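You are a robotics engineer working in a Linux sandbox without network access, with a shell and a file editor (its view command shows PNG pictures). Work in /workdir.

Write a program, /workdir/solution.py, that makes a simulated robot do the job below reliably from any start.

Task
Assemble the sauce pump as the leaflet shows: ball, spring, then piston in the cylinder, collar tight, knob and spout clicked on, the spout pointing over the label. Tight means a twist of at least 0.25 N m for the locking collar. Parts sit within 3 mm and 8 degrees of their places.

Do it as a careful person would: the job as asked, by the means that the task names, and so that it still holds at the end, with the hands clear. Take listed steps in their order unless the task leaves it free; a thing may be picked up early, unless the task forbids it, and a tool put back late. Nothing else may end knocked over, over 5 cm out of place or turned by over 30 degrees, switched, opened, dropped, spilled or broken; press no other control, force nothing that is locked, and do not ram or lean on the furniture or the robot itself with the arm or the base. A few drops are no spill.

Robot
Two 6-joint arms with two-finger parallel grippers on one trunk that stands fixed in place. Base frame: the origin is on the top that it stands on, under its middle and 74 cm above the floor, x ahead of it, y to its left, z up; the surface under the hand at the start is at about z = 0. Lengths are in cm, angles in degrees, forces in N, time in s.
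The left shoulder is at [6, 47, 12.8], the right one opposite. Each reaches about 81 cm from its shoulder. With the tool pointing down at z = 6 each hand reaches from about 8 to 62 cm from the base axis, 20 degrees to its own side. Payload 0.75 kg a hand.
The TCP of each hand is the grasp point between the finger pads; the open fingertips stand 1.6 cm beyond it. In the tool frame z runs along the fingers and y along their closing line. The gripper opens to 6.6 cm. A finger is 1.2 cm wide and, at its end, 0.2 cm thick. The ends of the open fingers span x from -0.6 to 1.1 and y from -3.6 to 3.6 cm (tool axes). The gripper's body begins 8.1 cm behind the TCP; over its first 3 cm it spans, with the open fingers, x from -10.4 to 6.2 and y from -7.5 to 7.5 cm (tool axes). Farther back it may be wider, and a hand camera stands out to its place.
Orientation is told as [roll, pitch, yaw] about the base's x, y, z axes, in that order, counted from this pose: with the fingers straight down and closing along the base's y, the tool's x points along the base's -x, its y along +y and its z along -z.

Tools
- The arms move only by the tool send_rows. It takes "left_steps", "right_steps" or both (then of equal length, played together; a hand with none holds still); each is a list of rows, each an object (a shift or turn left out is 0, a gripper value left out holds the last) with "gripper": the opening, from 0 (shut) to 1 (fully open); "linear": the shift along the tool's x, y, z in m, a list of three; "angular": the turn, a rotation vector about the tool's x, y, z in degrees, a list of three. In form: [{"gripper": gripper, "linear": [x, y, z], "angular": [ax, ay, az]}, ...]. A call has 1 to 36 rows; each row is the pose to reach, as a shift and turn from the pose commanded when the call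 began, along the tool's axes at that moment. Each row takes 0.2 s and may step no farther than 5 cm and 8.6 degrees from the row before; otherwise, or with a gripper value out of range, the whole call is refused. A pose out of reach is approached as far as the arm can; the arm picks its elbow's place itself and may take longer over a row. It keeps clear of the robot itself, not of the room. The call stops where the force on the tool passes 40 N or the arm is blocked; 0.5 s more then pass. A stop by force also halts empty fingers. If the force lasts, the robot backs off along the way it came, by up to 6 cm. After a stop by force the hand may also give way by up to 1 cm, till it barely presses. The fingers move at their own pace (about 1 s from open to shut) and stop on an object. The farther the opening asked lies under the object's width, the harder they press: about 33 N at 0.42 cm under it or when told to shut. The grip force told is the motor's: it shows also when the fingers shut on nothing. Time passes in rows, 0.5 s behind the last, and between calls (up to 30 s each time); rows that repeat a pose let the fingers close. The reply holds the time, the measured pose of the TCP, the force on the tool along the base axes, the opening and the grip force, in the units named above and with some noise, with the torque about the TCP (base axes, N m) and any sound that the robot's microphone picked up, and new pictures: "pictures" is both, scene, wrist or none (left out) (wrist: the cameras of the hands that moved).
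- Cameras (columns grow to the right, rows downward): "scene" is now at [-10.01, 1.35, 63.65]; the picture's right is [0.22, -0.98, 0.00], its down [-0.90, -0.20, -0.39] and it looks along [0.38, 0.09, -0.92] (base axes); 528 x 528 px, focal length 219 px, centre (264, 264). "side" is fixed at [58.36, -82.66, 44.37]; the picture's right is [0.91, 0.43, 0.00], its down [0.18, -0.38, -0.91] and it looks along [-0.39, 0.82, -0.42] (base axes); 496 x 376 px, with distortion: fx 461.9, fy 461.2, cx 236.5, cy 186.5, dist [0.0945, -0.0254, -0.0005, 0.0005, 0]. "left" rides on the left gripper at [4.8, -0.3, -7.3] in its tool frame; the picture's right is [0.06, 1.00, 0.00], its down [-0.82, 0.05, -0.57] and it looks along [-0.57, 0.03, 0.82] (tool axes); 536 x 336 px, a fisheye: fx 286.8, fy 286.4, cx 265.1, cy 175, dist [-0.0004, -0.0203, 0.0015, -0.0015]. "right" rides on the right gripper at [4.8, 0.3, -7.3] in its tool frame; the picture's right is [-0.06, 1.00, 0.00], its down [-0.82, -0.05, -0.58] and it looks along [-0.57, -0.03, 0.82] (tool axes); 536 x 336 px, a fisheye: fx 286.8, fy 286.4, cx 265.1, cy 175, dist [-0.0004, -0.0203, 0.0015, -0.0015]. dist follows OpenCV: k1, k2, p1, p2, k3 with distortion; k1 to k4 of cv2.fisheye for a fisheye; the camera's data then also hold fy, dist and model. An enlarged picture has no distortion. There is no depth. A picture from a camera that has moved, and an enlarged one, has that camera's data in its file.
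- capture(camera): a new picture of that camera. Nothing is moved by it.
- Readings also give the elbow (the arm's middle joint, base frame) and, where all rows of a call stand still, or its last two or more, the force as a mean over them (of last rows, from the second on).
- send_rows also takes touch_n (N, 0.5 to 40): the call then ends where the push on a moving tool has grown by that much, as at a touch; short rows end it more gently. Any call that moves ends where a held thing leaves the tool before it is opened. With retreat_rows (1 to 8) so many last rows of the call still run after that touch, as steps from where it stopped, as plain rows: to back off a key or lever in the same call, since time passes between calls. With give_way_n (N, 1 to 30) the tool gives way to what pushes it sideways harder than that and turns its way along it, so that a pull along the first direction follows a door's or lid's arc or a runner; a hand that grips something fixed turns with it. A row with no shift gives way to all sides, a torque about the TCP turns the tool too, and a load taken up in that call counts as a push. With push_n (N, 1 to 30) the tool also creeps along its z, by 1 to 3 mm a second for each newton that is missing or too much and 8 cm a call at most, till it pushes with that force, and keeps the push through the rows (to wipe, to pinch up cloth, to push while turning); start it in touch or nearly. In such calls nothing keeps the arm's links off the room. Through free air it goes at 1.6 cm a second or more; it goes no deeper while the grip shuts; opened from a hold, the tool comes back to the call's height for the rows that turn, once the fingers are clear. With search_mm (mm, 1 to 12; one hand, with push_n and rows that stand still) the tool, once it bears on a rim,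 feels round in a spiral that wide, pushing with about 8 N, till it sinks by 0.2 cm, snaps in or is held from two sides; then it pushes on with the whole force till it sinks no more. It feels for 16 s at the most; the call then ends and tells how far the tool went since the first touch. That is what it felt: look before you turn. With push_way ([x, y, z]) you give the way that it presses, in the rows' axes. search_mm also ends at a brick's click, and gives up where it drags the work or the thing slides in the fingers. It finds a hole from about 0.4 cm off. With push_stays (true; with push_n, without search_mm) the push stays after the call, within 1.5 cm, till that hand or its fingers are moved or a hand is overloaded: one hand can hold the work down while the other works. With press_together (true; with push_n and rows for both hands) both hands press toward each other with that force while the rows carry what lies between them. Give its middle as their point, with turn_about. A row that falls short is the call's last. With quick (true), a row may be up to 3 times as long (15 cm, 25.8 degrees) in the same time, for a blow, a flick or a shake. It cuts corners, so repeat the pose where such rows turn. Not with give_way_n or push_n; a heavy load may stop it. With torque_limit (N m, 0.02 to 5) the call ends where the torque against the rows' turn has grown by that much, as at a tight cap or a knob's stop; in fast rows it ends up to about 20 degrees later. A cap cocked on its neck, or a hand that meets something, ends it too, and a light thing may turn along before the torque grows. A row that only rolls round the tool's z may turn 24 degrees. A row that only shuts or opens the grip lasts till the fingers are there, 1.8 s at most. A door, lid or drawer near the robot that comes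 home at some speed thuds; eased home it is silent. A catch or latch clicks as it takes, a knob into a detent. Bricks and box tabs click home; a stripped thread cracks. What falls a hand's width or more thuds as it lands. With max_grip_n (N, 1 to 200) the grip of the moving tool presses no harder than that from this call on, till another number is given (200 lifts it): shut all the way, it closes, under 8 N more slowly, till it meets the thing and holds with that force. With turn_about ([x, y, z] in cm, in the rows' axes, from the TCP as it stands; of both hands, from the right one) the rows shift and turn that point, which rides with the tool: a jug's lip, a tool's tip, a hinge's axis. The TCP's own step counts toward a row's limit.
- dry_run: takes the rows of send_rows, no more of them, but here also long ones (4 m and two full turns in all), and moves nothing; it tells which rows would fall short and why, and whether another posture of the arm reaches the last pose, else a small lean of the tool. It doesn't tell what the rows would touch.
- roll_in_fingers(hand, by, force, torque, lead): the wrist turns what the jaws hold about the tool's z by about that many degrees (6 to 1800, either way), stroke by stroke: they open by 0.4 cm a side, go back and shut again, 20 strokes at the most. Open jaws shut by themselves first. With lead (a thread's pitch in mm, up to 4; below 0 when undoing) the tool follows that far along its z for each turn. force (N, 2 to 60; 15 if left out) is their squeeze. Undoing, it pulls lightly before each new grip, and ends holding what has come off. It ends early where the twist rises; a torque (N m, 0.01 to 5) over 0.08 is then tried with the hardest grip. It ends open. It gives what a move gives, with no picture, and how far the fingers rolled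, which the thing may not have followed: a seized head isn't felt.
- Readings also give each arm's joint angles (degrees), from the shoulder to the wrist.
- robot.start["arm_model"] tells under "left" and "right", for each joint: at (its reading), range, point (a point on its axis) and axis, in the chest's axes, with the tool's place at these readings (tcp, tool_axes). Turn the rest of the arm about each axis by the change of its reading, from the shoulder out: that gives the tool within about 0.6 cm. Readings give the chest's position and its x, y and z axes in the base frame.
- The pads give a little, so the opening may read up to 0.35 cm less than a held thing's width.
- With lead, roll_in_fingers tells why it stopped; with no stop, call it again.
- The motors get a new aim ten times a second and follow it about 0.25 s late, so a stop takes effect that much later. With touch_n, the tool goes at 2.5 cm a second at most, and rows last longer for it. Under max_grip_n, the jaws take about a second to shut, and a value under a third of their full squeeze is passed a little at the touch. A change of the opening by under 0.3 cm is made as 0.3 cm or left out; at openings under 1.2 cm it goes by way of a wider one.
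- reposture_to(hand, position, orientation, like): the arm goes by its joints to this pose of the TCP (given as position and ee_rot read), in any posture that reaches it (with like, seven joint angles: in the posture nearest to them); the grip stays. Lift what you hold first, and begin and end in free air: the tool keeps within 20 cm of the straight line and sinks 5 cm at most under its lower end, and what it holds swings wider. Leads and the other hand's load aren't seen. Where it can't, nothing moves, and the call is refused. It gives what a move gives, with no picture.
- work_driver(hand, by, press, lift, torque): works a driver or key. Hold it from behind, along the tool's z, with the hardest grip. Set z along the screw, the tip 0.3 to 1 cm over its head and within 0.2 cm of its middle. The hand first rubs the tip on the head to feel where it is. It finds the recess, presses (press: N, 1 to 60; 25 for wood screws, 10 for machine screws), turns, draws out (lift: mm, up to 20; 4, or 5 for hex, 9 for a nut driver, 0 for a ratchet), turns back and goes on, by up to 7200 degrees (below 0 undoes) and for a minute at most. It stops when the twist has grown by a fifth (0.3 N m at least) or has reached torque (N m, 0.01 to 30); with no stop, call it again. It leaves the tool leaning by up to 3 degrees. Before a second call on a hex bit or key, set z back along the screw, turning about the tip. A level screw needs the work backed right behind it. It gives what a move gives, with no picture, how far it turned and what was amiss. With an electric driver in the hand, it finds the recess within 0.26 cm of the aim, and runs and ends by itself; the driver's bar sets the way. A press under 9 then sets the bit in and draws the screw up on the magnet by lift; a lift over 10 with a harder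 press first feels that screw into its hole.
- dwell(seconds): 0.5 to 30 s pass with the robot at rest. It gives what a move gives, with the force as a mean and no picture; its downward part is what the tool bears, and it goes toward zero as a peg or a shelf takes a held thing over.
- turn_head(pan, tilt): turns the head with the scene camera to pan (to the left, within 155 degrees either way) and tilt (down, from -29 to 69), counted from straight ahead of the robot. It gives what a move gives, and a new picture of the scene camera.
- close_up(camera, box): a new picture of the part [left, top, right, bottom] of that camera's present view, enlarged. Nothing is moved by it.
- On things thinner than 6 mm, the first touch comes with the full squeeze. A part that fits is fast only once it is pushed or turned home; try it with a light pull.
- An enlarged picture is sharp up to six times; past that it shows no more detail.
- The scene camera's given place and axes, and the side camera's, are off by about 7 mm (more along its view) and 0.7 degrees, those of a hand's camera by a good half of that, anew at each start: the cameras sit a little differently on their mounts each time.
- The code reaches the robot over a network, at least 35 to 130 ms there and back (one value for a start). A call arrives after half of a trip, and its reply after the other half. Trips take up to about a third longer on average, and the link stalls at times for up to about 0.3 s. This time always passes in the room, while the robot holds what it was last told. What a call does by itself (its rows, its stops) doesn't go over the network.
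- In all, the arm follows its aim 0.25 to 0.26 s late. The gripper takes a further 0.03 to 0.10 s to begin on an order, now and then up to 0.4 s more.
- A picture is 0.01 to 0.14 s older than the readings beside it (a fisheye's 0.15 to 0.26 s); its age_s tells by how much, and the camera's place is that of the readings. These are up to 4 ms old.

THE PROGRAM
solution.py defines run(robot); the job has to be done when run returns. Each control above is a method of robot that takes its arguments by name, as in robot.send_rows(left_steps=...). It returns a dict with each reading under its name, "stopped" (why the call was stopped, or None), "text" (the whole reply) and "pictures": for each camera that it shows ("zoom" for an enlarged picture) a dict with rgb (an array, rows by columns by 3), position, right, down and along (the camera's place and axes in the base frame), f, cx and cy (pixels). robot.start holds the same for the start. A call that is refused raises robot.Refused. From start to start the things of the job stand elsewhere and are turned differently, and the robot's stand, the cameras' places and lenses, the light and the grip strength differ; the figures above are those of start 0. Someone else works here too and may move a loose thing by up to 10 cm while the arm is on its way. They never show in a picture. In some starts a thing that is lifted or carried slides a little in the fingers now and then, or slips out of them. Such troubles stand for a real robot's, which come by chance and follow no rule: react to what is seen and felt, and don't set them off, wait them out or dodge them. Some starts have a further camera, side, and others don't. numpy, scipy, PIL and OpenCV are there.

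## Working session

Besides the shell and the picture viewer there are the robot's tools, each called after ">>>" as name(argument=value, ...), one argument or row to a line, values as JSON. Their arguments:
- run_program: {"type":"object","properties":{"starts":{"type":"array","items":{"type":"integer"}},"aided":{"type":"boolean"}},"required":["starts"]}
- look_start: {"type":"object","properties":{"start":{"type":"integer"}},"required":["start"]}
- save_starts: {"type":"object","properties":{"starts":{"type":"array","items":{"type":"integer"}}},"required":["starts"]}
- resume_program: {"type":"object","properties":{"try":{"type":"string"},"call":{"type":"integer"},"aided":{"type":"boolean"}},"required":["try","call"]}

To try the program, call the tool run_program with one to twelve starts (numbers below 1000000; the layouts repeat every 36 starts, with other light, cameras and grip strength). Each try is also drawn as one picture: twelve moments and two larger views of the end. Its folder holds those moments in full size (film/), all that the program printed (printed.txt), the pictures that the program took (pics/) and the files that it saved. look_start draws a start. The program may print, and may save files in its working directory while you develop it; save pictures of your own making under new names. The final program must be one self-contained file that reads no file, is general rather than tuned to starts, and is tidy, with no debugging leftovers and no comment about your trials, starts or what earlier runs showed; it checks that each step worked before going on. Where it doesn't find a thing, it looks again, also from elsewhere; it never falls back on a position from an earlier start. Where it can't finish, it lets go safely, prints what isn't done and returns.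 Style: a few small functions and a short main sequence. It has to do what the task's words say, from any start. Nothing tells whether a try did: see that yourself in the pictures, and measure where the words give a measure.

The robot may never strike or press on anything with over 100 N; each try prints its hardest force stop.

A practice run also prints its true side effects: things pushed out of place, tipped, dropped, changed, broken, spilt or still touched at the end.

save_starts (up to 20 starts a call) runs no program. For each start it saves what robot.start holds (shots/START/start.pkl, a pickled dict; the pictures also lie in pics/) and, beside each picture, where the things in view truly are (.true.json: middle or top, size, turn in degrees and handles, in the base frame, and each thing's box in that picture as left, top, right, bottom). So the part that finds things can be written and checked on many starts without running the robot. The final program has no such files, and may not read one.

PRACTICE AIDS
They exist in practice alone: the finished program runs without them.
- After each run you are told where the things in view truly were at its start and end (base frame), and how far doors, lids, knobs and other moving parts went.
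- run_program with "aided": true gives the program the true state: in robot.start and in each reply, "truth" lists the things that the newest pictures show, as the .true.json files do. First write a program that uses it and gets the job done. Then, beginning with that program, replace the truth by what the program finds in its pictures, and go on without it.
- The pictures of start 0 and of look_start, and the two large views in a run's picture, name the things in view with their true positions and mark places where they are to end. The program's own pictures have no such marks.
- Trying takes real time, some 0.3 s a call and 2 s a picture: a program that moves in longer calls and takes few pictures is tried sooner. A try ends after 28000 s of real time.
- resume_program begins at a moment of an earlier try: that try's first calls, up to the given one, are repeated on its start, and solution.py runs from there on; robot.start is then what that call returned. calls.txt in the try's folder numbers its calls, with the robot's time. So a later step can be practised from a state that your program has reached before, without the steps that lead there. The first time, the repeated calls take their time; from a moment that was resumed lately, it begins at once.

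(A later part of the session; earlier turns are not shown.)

```bash
cd /workdir; cat src/35_find.py src/40_look.py
```

```text
# ---------------------------------------------------------------- finding things anywhere on the table

TABLE = np.array([[-5.0, -62.0], [68.0, 62.0]])
ON_TABLE = spread([0.25, 0.25, 0.04], [0.2, 0.2, 1.5])
LARGE = ("leaflet", "rack", "jar", "lid", "stand")
ROUND = ("knob", "collar", "cylinder", "spring", "piston", "ball")
SMALL = (*ROUND, "spout")
SURE, LIKELY = 0.33, 0.15

# thing: its colour, and the tilts at which it may rest
LOOKS = {
    "leaflet": ("white", (0,)), "rack": ("blue", (0,)), "jar": ("dark", (0,)), "lid": ("pale", (0,)), "stand": ("pale", (0,)),
    "knob": ("red", (0, 180, 53)), "collar": ("dark", (0, 180, 90)), "cylinder": ("pale", (0, 88)), "piston": ("pale", (0, 95)),
    "spring": ("pale", (0, 90)), "ball": ("pale", (0,)), "spout": ("pale", (-97, 97)),
}
# thing: the moves after which it looks much the same
MISTAKES = {"lid": [about(2, 180)], "leaflet": [frame((x, 0, 0)) for x in (-10.3, 10.3)]}


def thing(name, T=np.eye(4), doubt=ON_TABLE):
    return Body(name, MODELS[name], T, doubt, step=0.25 if name in LARGE else 0.15)


def resting(hull, R):
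    """The pose in which a thing, turned by R, rests on the table with its middle over the origin."""
    P = hull @ R.T
    return frame(-(P.min(0) + P.max(0) * [1, 1, 0]) / [2, 2, 1], R)


def table_grid(step):
    return np.array([(x, y, 0) for x in np.arange(*TABLE[:, 0], step) for y in np.arange(*TABLE[:, 1], step)])


def sample(image, uv):
    cells = np.rint(uv).astype(int)
    return image[np.clip(cells[..., 1], 0, image.shape[0] - 1), np.clip(cells[..., 0], 0, image.shape[1] - 1)]


class Finder:
    """Seeks things in one view, by their colour against the green mat and by their edges."""

    def __init__(self, view, known):
        self.view, self.known, self.maps = view, [], {}
        log = np.log(cv2.GaussianBlur(view.rgb.astype(np.float32), (0, 0), 1.2) + 8)
        uv = view.project(table_grid(2))
        mat = sample(log, uv[view.within(uv)])
        log -= np.median(mat[np.argsort(mat @ [0.5, -1, 0.5])[:len(mat) // 2 + 1]], 0)
        light, warm = log.mean(2), log[..., 0] - log[..., 2]
        red, blue = np.clip((warm - 0.45) / 0.2, 0, 1), np.clip((-warm - 0.3) / 0.2, 0, 1)
        grey = np.clip((log @ np.float32([0.5, -1, 0.5]) - 0.04) / 0.05, 0, 1) * (1 - red) * (1 - blue)
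        pale, dark = grey * np.clip(light / 0.2 + 2, 0, 1), grey * np.clip(-light / 0.15, 0, 1)
        green = cv2.erode((grey + red + blue < 0.1).astype(np.uint8), np.ones((11, 11), np.uint8))
        outlines = [c for c in cv2.findContours(green, cv2.RETR_EXTERNAL, cv2.CHAIN_APPROX_SIMPLE)[0] if cv2.contourArea(c) > 0.01 * green.size]
        on_mat = cv2.fillConvexPoly(0 * green, cv2.convexHull(np.vstack(outlines)), 1) if outlines else green
        self.paints = {"white": pale, "red": red * on_mat, "blue": blue * on_mat, "dark": dark * on_mat, "pale": pale * on_mat}
        for body in known:
            self.explain(body)

    def fade(self, body, paints, share):
        """Leaves only that share of the paints where the body is."""
        mask = np.zeros(self.view.size[::-1], np.uint8)
        for solid in body.solids:
            for P in np.array_split(solid.skin(), 12 if isinstance(solid, Tube) else 1):
                uv = self.view.project(apply(body.T, P))
                cv2.fillConvexPoly(mask, cv2.convexHull(np.clip(uv, -5000, 5000).astype(np.int32)), 1)
        mask = cv2.dilate(mask, np.ones(2 * [21 if body.name == "leaflet" else 7], np.uint8)) > 0
        for paint in paints:
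            self.paints[paint][mask] *= share

    def explain(self, body):
        """Takes a known body's colour out of the search."""
        self.known.append(body)
        self.fade(body, ("dark",) if body.name in ("jar", "arm", "hand") else ("blue",) if body.name == "rack" else ("pale", "dark", "red"), 0.3)
        if body.name == "rack":
            self.explain(Body("screws", MODELS["screws"], body.T))

    def pixels(self, p):
        """Pixels per cm of a shift along x and y at the point p."""
        return (self.view.project(p + np.eye(3)[:2]) - self.view.project(p)).T

    def guesses(self, body, turns, cell, height):
        """The body's likeliest poses with one of the turns, best first."""
        view, paint = self.view, self.paints[LOOKS[body.name][0]]
        hull, inner = body.hull(), np.vstack([solid.inside() for solid in body.solids])
        sites = table_grid(14 * cell)
        sites = sites[view.within(view.project(sites), -20)]
        if not len(sites):
            return []
        shrink = max(1, round(cell * np.linalg.norm(self.pixels(sites.mean(0)), axis=0).max()))
        if shrink not in self.maps:
            self.maps[shrink] = edge_maps(view, shrink)
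        paint = cv2.resize(paint, self.maps[shrink][0].shape[::-1], interpolation=cv2.INTER_AREA)
        near = cv2.dilate(paint, np.ones((17, 17), np.uint8))
        poses = np.array([raised(resting(hull, R), height) for R in turns])
        colour = np.array([sample(near, view.project(sites[:, None] + apply(T, inner)) / shrink).mean(1) for T in poses])
        found = []
        for k in np.argsort(-colour.ravel())[:min(np.sum(colour > 0.6 * colour.max()), 400 + 2 * len(turns))]:
            body.T = frame(sites[k % len(sites)]) @ poses[k // len(sites)]
            _, uv, normal = view.trace(body, step=max(2 * cell, 0.3))
            if len(uv) > 6:
                scores = shift_scores(self.maps[shrink], shrink, uv, normal, 10)
                scores *= shift_scores([paint] * 8, shrink, view.project(apply(body.T, inner)), inner[:, :2], 10)
                shift = np.linalg.solve(self.pixels(body.middle), shrink * (np.array(np.unravel_index(scores.argmax(), scores.shape))[::-1] - 10))
                found.append((scores.max(), frame([*shift, 0]) @ body.T))
        best = []
        for _, T in sorted(found, key=lambda pair: -pair[0]):
            if len(best) < 8 + len(turns) // 100 and all(np.abs(apply(T, hull) - apply(other, hull)).max() > 3 * cell for other in best):
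                best.append(T)
        return best

    def rate(self, name, T, doubt, reach=0.6):
        """The thing, fitted from the pose T on, with a `score` for how well it then suits the picture."""
        body = thing(name, T, doubt)
        others = [other for other in self.known if other.gap(body.middle[None])[0] < 25]
        if all(other.gap(apply(T, body.hull())).min() > -1.5 for other in others):
            fit([self.view], [body], others, reach)
            inner = apply(body.T, np.vstack([solid.inside() for solid in body.solids]))
            uv = self.view.project(inner[in_sight(inner, self.view.eye, others)])
            colour = sample(self.paints[LOOKS[name][0]], uv[self.view.within(uv)])
            body.score = body.match * colour.sum() / max(len(colour), 0.7 * len(inner))
        return body

    def find(self, name, tilt, height=0):
        """The thing, as it best suits the picture when it rests at that tilt; a tilt of None stands for any pose."""
        body = thing(name)
        cell = np.clip(np.linalg.norm(np.ptp(body.corners(), axis=0)) / 40, 0.17, 0.9)
        yaws = range(-123, -56, 3) if name == "leaflet" else (0,) if name in ROUND and tilt in (0, 180) else range(0, 360, 6)
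        if tilt is None:
            turns, cell, doubt = Rotation.random(600 if name in ROUND else 3000, random_state=0).as_matrix(), 1.5 * cell, spread(0.5, 10)
        else:
            turns, doubt = [turn(z=yaw) @ turn(y=tilt) for yaw in yaws], spread([3 * cell, 3 * cell, 0.04], [0.3, 0.3, 3])
        rated = [self.rate(name, T, doubt, max(2 * cell, 0.6)) for T in self.guesses(body, turns, cell, height)]
        return max([body, *rated], key=lambda candidate: candidate.score)


def carve(finders, body):
    """The pose, somewhere near the body's own, in which its colour covers it best in all the finders' views."""
    cell, low, rng = 0.25, body.middle * [1, 1, 0] - [11, 11, 0.5], np.random.default_rng(0)
    cells = low + cell * np.moveaxis(np.indices((88, 88, 48)), 0, -1)
    outside = np.zeros(cells.shape[:3])
    for finder in finders:
        view, mask = finder.view, (finder.paints[LOOKS[body.name][0]] > 0.6).astype(np.uint8)
        apart = cv2.distanceTransform(1 - cv2.morphologyEx(mask, cv2.MORPH_OPEN, np.ones((3, 3), np.uint8)), cv2.DIST_L2, 3)
        uv = view.project(cells)
        outside += np.where(view.within(uv), np.minimum(sample(apart, uv) * np.linalg.norm(cells - view.eye, axis=-1) / view.picture["f"], 1), 0.5)
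    middle, outside = apply(inv(body.T), body.middle), np.pad(outside, 1, constant_values=len(finders))
    P, R = body.hull()[::3] - middle, Rotation.random(20000, random_state=0)
    p = rng.choice(cells.reshape(-1, 3)[np.argsort(outside[1:-1, 1:-1, 1:-1].ravel())[:600]], len(R)) - R.apply(rng.choice(P, len(R)))
    for scale in np.geomspace(1, 0.05, 25):
        i = np.clip(np.rint((P @ R.inv().as_matrix() + p[:, None] - low) / cell).astype(int) + 1, 0, np.array(outside.shape) - 1)
        best = np.argsort(outside[i[..., 0], i[..., 1], i[..., 2]].mean(1))[:300].repeat(12)
        jolt = rng.normal(0, scale, (len(best), 6)) * (np.arange(len(best)) % 12 > 0)[:, None]
        R, p = Rotation.from_rotvec(0.2 * jolt[:, :3]) * R[best], p[best] + 0.5 * jolt[:, 3:]
    return frame(p[0], R[0].as_matrix()) @ frame(-middle)

# ---------------------------------------------------------------- looking with the hands

SIGHT = unit([-0.34, 0, 0.94])
FOUND = {"lid": 0.5, "knob": 0.5, "cylinder": 0.45, "collar": 0.45, "piston": 0.42, "spring": 0.27, "ball": 0.2}

# Thin, shiny or ringed parts are easily taken for other edges, so they are fitted from several guesses.
GUESSES = {"cylinder": 2, "collar": 2, "knob": 2, "piston": 4, "spring": 4, "spout": 14}


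class Bench:
    """The robot, and what it knows of the things before it."""

    def __init__(self, robot):
        self.robot, self.arms, self.things = robot, [Arm(robot, name) for name in ("left", "right")], {}
        self.head, self.scene = None, None
        self.fixtures = [Body("post", [drum(6, 3), Tube([(0, 0, 0), (-12, 0, 45)], 3.5)], np.eye(4))]
        plate = Block([turn(z=a) @ [10.8, y, z] for a in range(0, 360, 90) for y in (-4.5, 4.5) for z in (0, 1.2)])
        self.fixtures += [Body("foot", [plate, drum(7.5, 15), box((-20, 0), (-6, 6), (0, 10))], np.eye(4), parent=arm.base) for arm in self.arms]
        self.fitted, self.failures, self.tried, self.phantoms = ["stand"], 0, [], []

    def __getitem__(self, name):
        if name not in self.things:
            raise Trouble(f"the {name} is not to be found")
        return self.things[name]

    def forget(self, body):
        """Gives up a thing that a close look did not bear out."""
        self.phantoms.append(self.things.pop(body.name))

    def wariness(self, T):
        """The cost of the hand's poses T for being like those that have been tried in vain in this step."""
        return sum(7 * ((np.linalg.norm(T[:, :3, 3] - P[:3, 3], axis=1) < 5) & (np.sum(T[:, :3, :3] * P[:3, :3], (1, 2)) > 2.7)) for P in self.tried)

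    def partner(self, arm):
        return self.arms[arm is self.arms[0]]

    def around(self, *but):
        """All that stands in the way."""
        loads = [arm.load for arm in self.arms]
        return [body for body in (*self.things.values(), *self.fixtures) if body not in but and body not in loads]

    def pump(self):
        """The stand, and the parts that have been put into it."""
        return [body for body in self.things.values() if lineage(body)[-1].name == "stand"]

    def near(self, arm, bodies):
        """What may hide the bodies from the arm's camera."""
        P = np.vstack([body.corners() for body in bodies])
        return [arm.hand] + [body for body in (*self.things.values(), self.partner(arm).hand) if body.gap(P).min() < 10]

    def park(self, arm):
        rest = np.array([25.0 * arm.side, -10, 95, 0, 95, arm.q[5]])
        if np.abs(arm.q - rest).max() > 5:
            arm.travel(arm.true(np.r_[rest[:5], np.clip(rest[5], -90, 90)]), self.around() + [self.partner(arm).bulk()], 3)

    def rest(self):
        for arm in self.arms:
            self.park(arm)

    def travel(self, arm, T, within=0.8):
        other = self.partner(arm)
        if other.side * other.q[0] < 15 and not other.load:
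            self.park(other)
        arm.travel(T, self.around() + [other.bulk()] + [other.load] * bool(other.load), within)


def lineage(body):
    return [] if body is None else [body] + lineage(body.parent)


def fit_from(guess, views, groups, others, before):
    """Fits the groups to the views, from the poses `before`.  Each guess gives the small parts another start."""
    bodies, free, rng = sum(groups, []), list(before), np.random.default_rng(guess)
    for node in free:
        node.local = before[node]
    jolted = [group[0] for group in groups if guess > 1 and group[0].name in SMALL]
    jolt = np.hstack([1.5 * (node in jolted) * np.linalg.cholesky(node.spread) @ rng.standard_normal(6) for node in free])
    nudge_all(free, jolt)
    for view, group in itertools.product(views, groups):
        if group[-1].name in LARGE or view is views[0] and guess % 2 == 0:
            slide(view, group, bodies + others)
    return fit(views, bodies, others, moved=jolt)


def look(bench, arm, *groups, margin=1.0, with_head=False):
    """Fits the hand and the groups of bodies to a new picture.  Nothing changes unless each group's first body is found."""
    bodies = sum(groups, [])
    others, wide = bench.near(arm, bodies), arm.wide()
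    P = np.vstack([wide.trace(group[0], others)[0] for group in groups])
    if not len(P):
        return None
    views = [arm.view(np.vstack([P + margin * way for way in AXES]))]
    if with_head:
        picture = enlarged(bench.robot, "scene", bench.scene, np.vstack([body.corners() for body in bodies]))
        views.append(View(picture, Body("head", [], bench.head.T, spread([0.2, 0.2, 0.6], 0.1, bench.head.T[:3, :3])), np.eye(4)))
        others.append(arm.bulk())
    arm.hand.spread = arm.doubt()
    before, matches = {node: node.local for node in free_nodes(views, bodies)}, []
    for guess in range(max(GUESSES.get(group[0].name, 0) for group in groups)):
        fit_from(guess, views, groups, others, before)
        matches.append(sum(group[0].match for group in groups))
    cover = fit_from(int(np.argmax(matches or [0])), views, groups, others, before)
    if all(group[0].match > FOUND.get(group[0].name, 0.35) and group[0].seen > 12 for group in groups):
        arm.learn(cover[:6, :6])
        return views[0]
    for node in before:
        node.local = before[node]
    return None


def look_at_fingers(arm):
    """Finds how the camera sits on the hand."""
    pictures, fits = (arm.lens, arm.robot.capture(camera=arm.name)["pictures"][arm.name]), []
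    hand = Body("hand", finger_edges(arm.width), np.eye(4), step=0.15)
    for picture, depth in itertools.product(pictures, np.arange(-1.2, 1.3, 0.4)):
        lens = Body("lens", [], frame(depth * SIGHT), spread(0.4, 0.02))
        slide(View(picture, lens, arm.mount), [hand])
        fit([View(picture, lens, arm.mount) for picture in pictures], [hand])
        fits.append((hand.match, lens.p))
    arm.lens_shift = max(fits, key=lambda pair: pair[0])[1]


def postures(azimuths, tilts, leans=(0,)):
    """Turns of a hand that points down: about the vertical, about its closing line, and sideways."""
    a, t, s = np.array(list(itertools.product(azimuths, tilts, leans)), float).T
    return about(2, a) @ frame(R=TOOL_DOWN) @ about(1, t) @ about(0, s)


def slanted(*slants, azimuths=range(0, 360, 30)):
    """Directions at these angles from the vertical."""
    return np.array([turn(z=a) @ turn(y=s) @ UP for s in slants for a in (azimuths if s else (0,))])


def cheapest(cost, extra, bound=np.inf):
    """The index with the least `cost + extra(indices)` under `bound`, and that sum; `extra` is only asked where it matters."""
    order, best = np.argsort(cost), (None, bound)
    for k in range(0, len(order), 40):
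        some = order[k:k + 40]
        if not cost[some[0]] < best[1]:
            break
        total = cost[some] + extra(some)
        best = min(best, (some[total.argmin()], total.min()), key=lambda pair: pair[1])
    return best


def viewpoint(bench, arm, target, sides, distance):
    """The cost of seeing the point `target` with the hand's camera from one of the sides, and the hand's pose for it."""
    sides = np.array([side for side in sides if len(in_sight(target[None] + 9 * side, target + distance * side, bench.around()))]).reshape(-1, 3)
    turns = postures(range(0, 360, 15), range(-70, 41, 10), (-30, -15, 0, 15, 30))
    askew = 1 + turns[:, :3, :3] @ SIGHT @ sides.T
    i, j = np.nonzero(askew < 0.05)
    T = turns[i] @ frame(-arm.mount[:3, 3])
    T[:, :3, 3] += target + distance * sides[j]
    cost = arm.strain(T) + 60 * askew[i, j] + np.abs(arm.aim(T) - arm.q) @ [2, 2, 2, 1, 1, 1] / 100
    k, cost = cheapest(cost, lambda some: np.where(arm.room(T[some], bench.around(), loaded=True) > 3, 0, np.inf))
    return cost, None if k is None else T[k]


def approach(bench, arms, target, sides, distance=25):
    """Takes the camera of one of the arms to where it sees the point `target`.  Returns that arm, or None."""
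    (_, T), arm = min([(viewpoint(bench, arm, target, sides, distance), arm) for arm in arms], key=lambda pair: pair[0][0])
    if T is not None:
        bench.travel(arm, T)
        return arm
    return None


def lookout(bench, arm, T, hosts, ring):
    """A pose near T from which the camera, looking past the held part, best tells where the points `ring` of the hosts are."""
    shifts = np.array(list(itertools.product(*2 * [(-12, -8, -4.5, -2, 0, 2, 4.5, 8, 12)], (0, 3, 7))), float)
    poses = np.array([frame(shift) @ T for shift in shifts])
    fine = np.isfinite(arm.strain(poses)) & (arm.room(poses, bench.around(), loaded=True) > 1.2)
    cost = np.where(fine, 0.006 * np.linalg.norm(shifts, axis=1) + 0.03 * bench.wariness(poses), np.inf)
    here, others, wide = arm.hand.T, bench.near(arm, hosts) + [arm.load], arm.wide()
    arm.hand.spread = spread(0.4, 1.0)
    free = free_nodes([wide], hosts)

    def doubt(k):
        arm.hand.T = poses[k]
        information = np.linalg.inv(arm.hand.spread)
        for host in hosts:
            uv, _, scale, J, _ = motion(wide, host, others, free, 0.5)
            J = (J[:, :6] / scale)[wide.within(uv, 12)]
            information = information + J.T @ J / 0.25 ** 2
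        moves = np.array([np.r_[way, np.radians(np.cross(p - arm.hand.p, way))] for p in ring for way in np.diag([1, 1, 0.4])])
        return np.sqrt(np.sum(moves @ np.linalg.inv(information) * moves) / len(ring))

    k = cheapest(cost, lambda some: np.array([doubt(k) if fine[k] else 0 for k in some]))[0]
    arm.hand.T = here
    return T if k is None else poses[k]


def get_bearings(bench, arm):
    """Teaches the arm where it truly is, by looks at the large things."""
    marks = [bench[name] for name in ("lid", "jar", "stand", "rack") if name in bench.things]
    count = 0
    for mark in sorted(marks, key=lambda mark: np.linalg.norm(mark.p - arm.shoulder)):
        if count < 3 and approach(bench, [arm], mark.middle, slanted(0, 20, 40 if count == 0 else 0)):
            count += bool(look(bench, arm, [mark], margin=3))
    if not count:
        raise Trouble(f"the {arm.name} hand's camera recognises nothing")


def find_label(bench):
    """Turns the stand's frame so that its label lies toward -y."""
    stand, matches = bench["stand"], {}
    for yaw in (0, 180):
        label = Body("label", MODELS["label"], frame(R=turn(z=yaw)), spread(0.05, 0.5), stand, 0.15)
        sides = slanted(40, 55, azimuths=yaw_of(label.T) - 90 + np.arange(-45, 46, 15))
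        arm = approach(bench, bench.arms, label.middle, sides, 26)
        view = arm and look(bench, arm, [stand], margin=2)
        if view:
            fit([view], [label], bench.near(arm, [label]), 0.3)
            matches[yaw] = label.match if label.seen > 60 else 0.42
            if label.match > 0.6 and label.seen > 60:
                break
    if not matches:
        bench.forget(stand)
    if all(abs(match - 0.42) < 0.05 for match in matches.values()):
        raise Trouble("the label is not to be seen")
    if matches.get(180, 0.42) > matches.get(0, 0.42):
        stand.T = stand.T @ about(2, 180)
```

```bash
cd /workdir; cat src/45_survey.py src/50_plan.py
```

```text
# ---------------------------------------------------------------- surveying the table


def overview(bench):
    """The head camera's view of the table, put together from enlarged parts."""
    bench.rest()
    if bench.head is None:
        picture = bench.robot.turn_head(pan=0, tilt=60)["pictures"]["scene"]
        bench.head = Body("head", [], camera_pose(picture))
        bench.scene = View(picture, bench.head, np.eye(4))
    tiles = [[bench.robot.close_up(camera="scene", box=[int(bench.scene.size[0] // 4 * k) for k in (c, r, c + 1, r + 1)])["pictures"]["zoom"]
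              for c in range(4)] for r in (1, 2)]
    picture = dict(tiles[0][0], rgb=np.vstack([np.hstack([tile["rgb"] for tile in row]) for row in tiles]))
    return View(picture, bench.head, np.eye(4))


def leans(body):
    """Whether the loose thing was found in a pose in which it does not rest on the bare table."""
    return body.parent is None and body.spread[3, 3] > 1


def touches(body, others, within):
    return min(other.gap(apply(body.T, body.hull())).min() for other in others) < within


def locate(bench, finder, name, effort):
    """The thing as the finder sees it: where it was last, else anywhere.

    With an effort of 0 it is sought upright, with 1 also lying, and with 2 in any pose.
    """
    known = bench.things.get(name)
    last = known.T if known else bench["rack"].T @ frame(DIMPLE) if name == "ball" and "rack" in bench.things else None
    best = thing(name) if last is None else finder.rate(name, last, known.spread if known and leans(known) else spread([0.4, 0.4, 0.04], [0.3, 0.3, 2]))
    tilts = LOOKS[name][1][:None if effort else 1] + (None,) * (effort > 1 and name in SMALL)
    for tilt in () if best.score > 0.8 * SURE else tilts:
        if best.score < SURE + 0.15 * (name == "spout"):
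            found = finder.find(name, tilt, known.p[2] if known and known.parent else 0)
            odds = 1 if tilt is not None else 1.2 if touches(found, finder.known, 1.5) else 1.8
            best = found if found.score > odds * best.score else best
    mistakes = MISTAKES.get(name, []) if known not in bench.pump() else []
    return max([best] + [finder.rate(name, best.T @ T, ON_TABLE) for T in mistakes], key=lambda body: body.score)


def settle(bench, found):
    """Takes over where a thing was found.  A part of the pump takes the whole pump along."""
    known = bench.things.setdefault(found.name, found)
    if known in bench.pump():
        shift = offset(known.T, found.T)
        yaw = wrap(yaw_of(found.T) - yaw_of(known.T), 360 if known.name == "lid" else 180)
        if found.score > SURE and np.hypot(*shift[:2]) < 12 and (np.hypot(*shift[:2]) > 1 or abs(yaw) > 4):
            bench["stand"].T = nudged(bench["stand"].T, [*shift[:2], 0, 0, 0, yaw])
    else:
        known.T, known.spread, known.score = found.T, found.spread if leans(found) else ON_TABLE, found.score


def take_stock(bench, view, rounds):
    """Locates things in the head's view, in rounds that each accept a least score.  What is not seen is taken to be where it was."""
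    finder, top = Finder(view, bench.fixtures + [arm.bulk() for arm in bench.arms]), bench.fitted[:3][-1]
    for phantom in bench.phantoms[1:]:
        finder.fade(phantom, LOOKS[phantom.name][:1], 0.5)
    wanted = {top, *LOOKS.keys() - [body.name for body in bench.pump()]} - {arm.load.name for arm in bench.arms if arm.load}
    for names, least in rounds:
        for name in filter(wanted.__contains__, names):
            found = locate(bench, finder, name, 2 if least == LIKELY else 0)
            if found.score > least:
                wanted.remove(name)
                settle(bench, found)
                for body in bench.pump() if name == top else [bench[name]]:
                    finder.explain(body)


def level_head(bench, view):
    """Corrects the head camera's pose, so that the things found so far stand flat on the table."""
    things, bench.head.spread = list(bench.things.values()), spread(0.9, 0.7)
    for body in things:
        body.spread = spread([1, 1, 0.04], [0.2, 0.2, 2])
    fit([view], things)
    for body in things:
        body.spread = ON_TABLE
    bench.head.spread = None


def survey(bench):
    """Finds the pump and all loose things with the head camera."""
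    first, view = bench.head is None, overview(bench)
    large = [(["leaflet"], LIKELY), (LARGE, SURE), (LARGE, LIKELY)]
    if first:
        take_stock(bench, view, large)
    if first and bench.things:
        level_head(bench, view)
    take_stock(bench, view, large + [(ROUND, SURE), (SMALL[::-1], LIKELY)])


def seek(bench, name):
    """Looks for a thing with the hands' cameras: behind what hides the table from the head, then all over it."""
    behind = [body.p * [1, 1, 0] + 10 * unit((body.p - bench.head.p) * [1, 1, 0]) for body in bench.around() if body.name in ("stand", "jar")]
    for site in behind + [np.array([x, y, 0.0]) for y in (-40, -15, 15, 40) for x in (18, 45)]:
        arm = approach(bench, [arm for arm in bench.arms if not arm.load], site, slanted(0, 15, 30), 30)
        if arm:
            view = arm.view(site + 20 * AXES)
            found = locate(bench, Finder(view, [*bench.around(), arm.hand]), name, 2 if bench.failures > 1 else 1)
            if found.score > SURE and (not leans(found) or look_all_round(bench, found)):
                return settle(bench, found)
    raise Trouble(f"the {name} is not to be found")


def look_all_round(bench, part):
    """Finds the pose of a thing that may lean or hang on another, by pictures from above and from four sides.  Returns whether it is there."""
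    finders, others, fits = [], bench.around(part), []
    for sides in (slanted(0, 15), *[slanted(35, 45, azimuths=range(a - 30, a + 31, 15)) for a in range(0, 360, 90)]):
        arm = approach(bench, bench.arms, part.middle, sides)
        if arm:
            view = arm.view(part.middle + 11 * AXES)
            view.mount = Body("hand", arm.hand.solids, arm.hand.T, arm.doubt())
            finders.append(Finder(view, [*others, view.mount]))
    if len(finders) < 2:
        return True
    views, mounts = [finder.view for finder in finders], [finder.view.mount.T for finder in finders]
    carved, middle = carve(finders, part), frame(apply(inv(part.T), part.middle))
    for T in (part.T, carved, carved @ middle @ about(0, 180) @ inv(middle), *[finders[0].find(part.name, tilt).T for tilt in LOOKS[part.name][1]]):
        body = thing(part.name, T)
        for view, mount in zip(views, mounts):
            view.mount.T = mount
        for tilt in (10, 6, 4):
            body.spread = spread(0.3, tilt)
            fit(views, [body], others)
        fits.append(body)
    best = max(fits, key=lambda body: body.match * min(2 * body.seen / max(other.seen + 1 for other in fits), 1) + 0.05 * (body is fits[0]))
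    lowest = apply(best.T, part.hull())[:, 2].min()
    part.T, part.spread = raised(best.T, -lowest * (lowest < 0.5)), spread(0.3, 3)
    return best.match > 0.8 * FOUND.get(part.name, 0.35)


def examine(bench, name):
    """The thing.  If it is missing it is sought, and if it may not lie flat it is looked at closely."""
    if name not in bench.things:
        survey(bench)
    if name not in bench.things:
        seek(bench, name)
    part = bench[name]
    doubtful = bench.failures or touches(part, bench.around(part), 0.5) if name == "spout" else name in GUESSES and bench.failures > 1
    if (leans(part) or doubtful and part.parent is None) and not look_all_round(bench, part):
        bench.forget(part)
        seek(bench, name)
    return bench[name]

# ---------------------------------------------------------------- choosing grips and places

ANY_WAY = range(0, 360, 15)


def grips(name, point, width, opening, depth, tilts, azimuths=ANY_WAY, axes=None):
    """Ways to take a part: the pads meet it at `point`, `depth` behind the fingertips, and the hand meets it nowhere else."""
    G = frame(point, axes) @ postures(azimuths, tilts) @ frame((-0.2, 0, depth - 1.6))
    if name in SMALL:
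        filling = np.vstack([hand_balls(width), hand_balls(opening)])
        G = G[(thing(name).gap(carried(G, filling).reshape(-1, 3)).reshape(len(G), -1) - filling[:, 3]).min(1) > -0.05]
    return G, width, opening


def wall_grips(x, y, z, depth):
    return grips("wall", (x, y, z), 0.3, 2.6, depth, range(-50, 51, 10), (90, 270) if abs(y) <= CORE[1] else (0, 180))


def lean(most, least=0, step=10):
    return [tilt for tilt in range(-most, most + 1, step) if abs(tilt) >= least]


# The grips with which a part is brought to its seat, and further ones for merely picking it up.
GRIPS = {
    "jar": [wall_grips(*point, 7.0, 1.2) for point in ((4.85, 0), (-4.85, 0), (0, 6.65), (0, -6.65))],
    "lid": [grips("lid", (*NECK, 2.2), 3.74, 5.8, 0.8, lean(60))],
    "cylinder": [grips("cylinder", (0, 0, 10.25), 3.6, 5.6, 0.55, lean(90))],
    "ball": [grips("ball", (0, 0, 0.8), 1.6, 3.2, 0.35, lean(70))],
    "spring": [grips("spring", (0, 0, 4.0), 2.0, 3.8, 0.6, lean(90))],
    "piston": [grips("piston", (0, 0, 6.8), 0.98, 3.4, 0.9, lean(90))],
    "collar": [grips("collar", (0, 0, 1.6), 5.0, 6.6, 0.9, lean(70))],
    "knob": [grips("knob", (0, 0, 1.8), 4.0, 6.0, 0.8, lean(70))],
    "spout": [grips("spout", (0, 0, 5.3), 1.06, 2.8, 0.7, (0, 10, 20), (270,))],
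}
SPARE_GRIPS = {
    "cylinder": [grips("wall", (0, 0, 4.5), 2.84, 4.6, 0.7, lean(135, 45, 15))],
    "spring": [grips("spring", (0, 0, 1.2), 2.0, 3.6, 0.5, lean(180, 60, 15))],
    "piston": [grips("piston", (0, 0, 0.9), 2.1, 3.8, 0.6, lean(180, 60, 15))],
    "collar": [grips("collar", (0, 0, 1.0), 5.0, 6.6, 0.8, lean(180, 60, 15))],
    "knob": [grips("knob", (0, 0, 1.7), 4.0, 6.0, 0.6, lean(180, 60, 15))],
    "spout": [grips("spout", (0, 0, 2.0), 1.88, 3.2, 0.5, lean(150, 30)), grips("spout", (0, 0, 3.9), 1.06, 2.2, 0.3, lean(150, 30, 15))]
    + [grips("spout", (0, y, 5.9), 1.06, 2.4, 0.3, lean(150, 30, 15), axes=turn(x=90)) for y in (-2.4, -4)]
    + [grips("spout", (0, y, 5.9), 1.06, 2.4, 0.12, [t for t in lean(145, 35, 5) if abs(abs(t) - 90) > 30], (0, 180), turn(x=90)) for y in (-2, -3.4)],
}
SPOUT_LEVER = grips("spout", (0, -4, 5.9), 1.06, 2.8, 0.7, lean(20), (90, 270))
FORCES = {"ball": 15}

# part: its host, its place in the host's frame, how high above that it starts to enter and is let go, its possible turns
SEATS = {
    "jar": ("stand", (0, 0, 1.4), 7.1, 1.6, (0, 180)),
    "lid": ("jar", (0, 0, 7.97), 0.63, -0.5, (0,)),
    "cylinder": ("lid", (*NECK, -6.53), 9.6, 0.2, ANY_WAY),
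    "ball": ("cylinder", (0, 0, 0.4), 10.9, 10.9, ANY_WAY),
    "spring": ("cylinder", (0, 0, 2.4), 8.4, 5.3, ANY_WAY),
    "piston": ("cylinder", (0, 0, 7.2), 3.6, 0, ANY_WAY),
    "collar": ("cylinder", (0, 0, 8.57), 6.4, 0.8, ANY_WAY),
    "knob": ("piston", (0, 0, 6.8), 1.0, 0, ANY_WAY),
    "spout": ("lid", (*PORT, 0.7), 1.2, 0.1, (0,)),
}
RESTS_AT, CLICKED = {"collar": 0.8}, ("knob", "spout")
MEETINGS = np.vstack([frame((x, y, 28)) @ postures(range(0, 360, 30), lean(75, 0, 15), lean(60, 0, 30)) for x in (20, 30) for y in (-10, 0, 10)])


def crowding(room, least):
    return np.where(room > least, 4 * np.exp(least - np.maximum(room, least)), np.inf)


def back(distance):
    return frame((0, 0, -distance))


def seats(bench, name):
    """The poses that the part may have in its place."""
    host, place, entry, _, turns = SEATS[name]
    yaw = yaw_of(bench["stand"].T)
    poses = about(2, yaw + np.array(turns, float) + (wrap(yaw_of(bench[host].T) - yaw) / 2 if name == "spout" else 0))
    if name == "ball":
        poses = np.array([frame(0.8 * UP) @ a @ about(1, tilt) @ b @ back(0.8) for tilt in (0, 25, 50) for a in poses[::2] for b in poses[::2]])
    return frame(apply(bench[host].T, place + entry * UP) - entry * UP) @ poses


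def awkwardness(arm, T, *others):
    """The cost of working with the hand at the poses T, and of passing through the others."""
    return np.maximum.reduce([arm.strain(pose) for pose in (T, *others)]) + 4 * (1 + T[..., 2, 2]) + 40 * T[..., 2, 1] ** 2


def placings(bench, arm, part, way, goals, rise, dues=0):
    """For each grip of one kind: the least cost of bringing the part to one of the goals, and the index of that goal."""
    G, width, opening = way
    ends = goals[None] @ G[:, None]
    cost, every = awkwardness(arm, ends, raised(ends, rise + 2.5)) + dues, np.arange(len(G))
    best = np.argsort(cost, 1)[:, :5 if len(G) > 1 else None]
    ends, cost = ends[every[:, None], best], cost[every[:, None], best]
    fine = np.isfinite(cost)
    if fine.any():
        cost[fine] += crowding(arm.room(ends[fine], bench.around(part), (width + opening) / 2), -0.25)
    return cost.min(1), best[every, cost.argmin(1)]


def best_grip(bench, part, prospects):
    """The cost, arm, grip, route and sequel for taking the part where it lies.

    A prospect is an arm, a kind of grips, what each of them costs later on, the route that follows and each grip's sequel.
    """
    best, things = (np.inf, None, None, None, None), bench.around(part)
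    for arm, (G, width, opening), later, route, sequels in prospects:
        some = np.flatnonzero((later < best[0]) & ((part.T @ G)[:, 2, 2] < -0.2))
        T = part.T @ G[some]
        cost = later[some] + awkwardness(arm, T, T @ back(6), raised(T, 5)) + 2 * np.maximum(T[:, 2, 0], 0) + bench.wariness(T)
        cost += 2 * np.maximum(np.linalg.norm((T[:, :3, 3] - part.middle)[:, :2], axis=1) - 5, 0) * (part.name == "jar")

        def crowd(few):
            room = np.min([arm.room(T[few] @ back(d), things, gap, floor=-9) for d, gap in ((2.5, opening), (0, opening), (0, width))], 0)
            return crowding(room, 0.1) + crowding(5 * arm.room(T[few], [], opening), -0.3)

        k, cost = cheapest(cost, crowd, best[0])
        if k is not None:
            best = (cost, arm, (G[some[k]], width, opening), route, sequels[some[k]])
    return best


def all_grips(part):
    return GRIPS[part.name] + SPARE_GRIPS.get(part.name, [])


def to_seat(bench, part, ways):
    """The prospects of bringing the part straight to its seat."""
    _, _, entry, low, _ = SEATS[part.name]
    goals = raised(seats(bench, part.name), low)
    return [(arm, way, placings(bench, arm, part, way, goals, entry - low)[0], "seat", way[0]) for arm in bench.arms for way in ways]


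def to_other_hand(bench, part, direct):
    """The prospects of passing the part to the hand that brings it to its seat."""
    prospects = []
    for (taker, (G, _, opening), later, *_), way in itertools.product(direct, SPARE_GRIPS.get(part.name, [])):
        some, filling = np.argsort(later)[:24], hand_balls(way[2])
        P = carried(way[0], filling).reshape(-1, 3)
        room = np.array([(Body("hand", fingers(opening) + [PALM], G[k]).gap(P).reshape(len(way[0]), -1) - filling[:, 3]).min(1) for k in some])
        cost = later[some, None] + crowding(room, 0.3) + 10
        prospects.append((bench.partner(taker), way, cost.min(0), "hand", G[some[cost.argmin(0)]]))
    return prospects


def rests(name, spins=(0,)):
    """The turns in which the part can rest on the table, each with how unsafely it does."""
    tilts = enumerate(dict.fromkeys([*LOOKS[name][1], 0]))
    return [(turn(z=yaw) @ turn(y=tilt) @ turn(z=spin), 12.0 * k) for k, tilt in tilts for yaw in range(0, 360, 45) for spin in spins]


def free_places(bench, part, turns, avoid=()):
    """The part's poses with these turns at free places on the table, and how unsafe each is."""
    hull, others, sites = part.hull(), [*bench.around(part), *avoid], []
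    grid = np.array([(x, y, 1.0) for x in range(14, 50, 3) for y in range(-39, 40, 3)])
    room = np.min([np.minimum(other.gap(grid), 20) for other in others], 0) - np.linalg.norm(np.ptp(hull[:, :2], axis=0)) / 2.4
    for k in np.argsort(np.abs(grid[:, 1]) + np.abs(grid[:, 0] - 28) - 4 * np.minimum(room, 7)):
        if room[k] > 2.5 and len(sites) < 8 and all(np.linalg.norm(grid[k] - site) > 8 for site in sites):
            sites.append(grid[k] - UP)
    poses = np.array([resting(hull, R) for R, _ in turns])
    return np.array([frame(site) @ poses for site in sites]).reshape(-1, 4, 4), np.tile([due for _, due in turns], len(sites))


def to_table(bench, part, onward=(), avoid=()):
    """The prospects of setting the part down, where it suits the prospects `onward`."""
    (poses, dues), here = free_places(bench, part, rests(part.name), avoid), part.local
    for k in range(len(poses) if onward else 0):
        part.T = poses[k]
        dues[k] += 15 + min(best_grip(bench, part, onward)[0], 60)
    part.local = here
    found = [(arm, way, *placings(bench, arm, part, way, poses, 2, dues)) for arm in bench.arms for way in all_grips(part) if len(poses)]
    return [(arm, way, cost, "table", poses[goal]) for arm, way, cost, goal in found]


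def plan(bench, part):
    """The best way for the part toward its seat: straight, by way of the other hand, or by way of the table."""
    prospects = to_seat(bench, part, GRIPS[part.name])
    if not any(np.isfinite(cost).any() for _, _, cost, *_ in prospects):
        raise Trouble(f"the place of the {part.name} is out of reach")
    if best_grip(bench, part, prospects)[0] > 20:
        prospects += to_other_hand(bench, part, prospects)
    if best_grip(bench, part, prospects)[0] > 35:
        prospects += to_table(bench, part, prospects)
    return best_grip(bench, part, prospects)


def plan_meeting(bench, giver, G):
    """The pose in which a hand best offers its load to the other hand's grip G."""
    taker, ends = bench.partner(giver), MEETINGS @ giver.load.local @ G
    apart = giver.side * ((MEETINGS - ends) @ back(18))[:, 1, 3]
    cost = sum(np.maximum(arm.strain(T), arm.strain(T @ back(6))) + 4 * (1 + T[:, 2, 2]) for arm, T in ((giver, MEETINGS), (taker, ends)))
    k = cheapest(cost + crowding(apart / 3, 2), lambda few: crowding(np.minimum(
        giver.room(MEETINGS[few], bench.around(), loaded=True), taker.room(ends[few], bench.around())), 3))[0]
    if k is None:
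        raise Trouble(f"the hands find no place to pass the {giver.load.name}")
    return MEETINGS[k]


def plan_shift(bench):
    """The shift of the stand that brings it within easy reach of the arms, and the parts that lie in its way."""
    stand, others = bench["stand"], bench.around(bench["stand"])
    fetchers = [min(bench.arms, key=lambda arm: np.linalg.norm(arm.shoulder - bench["ball"].p))] if "ball" in bench.things else bench.arms
    shifts = np.array([(0.0, 0, 0)] + [d * turn(z=a)[:, 0] for d in (3, 4.5, 6, 8, 10, 13, 16, 20, 24) for a in range(0, 360, 10)])
    length, rim = np.linalg.norm(shifts, axis=1), apply(stand.T, MODELS["stand"][0].ring(2.05, 0.5, 40)[0])
    tolls = np.array([8 if other.name in SEATS and other.name != "ball" else np.inf for other in others])

    def reach(point, hands, heights, arms, spare=0.0):
        poses = np.array([frame(shift) @ stand.T @ frame((*point, 0)) @ hands for shift in shifts])
        errors = [frame(spare * turn(z=a)[:, 0] + z * UP) for a in (60, 180, 300) for z in heights]
        return np.min([awkwardness(arm, *[error @ poses for error in errors]).min(1) for arm in arms], 0)

    def gaps(shift):
        return np.array([[min(other.gap(rim + share * shift).min(), 9) for other in others] for share in np.linspace(0, 1, 9)])

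    def blocked(gap):
        return np.any(gap < np.minimum(gap[0] - 0.2, 1.5), 0)

    def crowd(gap):
        return np.where(blocked(gap), tolls, np.maximum(np.minimum(gap[0], 6) - gap[-1], 0) / 2).sum()

    cost = (2 * reach(NECK, postures(range(0, 360, 90), (0,)), (13, 22), bench.arms) + 0.25 * length + 3 * (length > 0)
            + reach(NECK, postures(range(0, 360, 30), lean(40, 0, 20)), (14, 19), fetchers)
            + reach(PORT, postures((270,), (0,)), (15, 21), bench.arms, spare=1.5))
    shift = shifts[cheapest(cost, lambda few: np.array([crowd(gaps(shift)) for shift in shifts[few]]))[0] or 0]
    return shift, list(itertools.compress(others, blocked(gaps(shift))))
```

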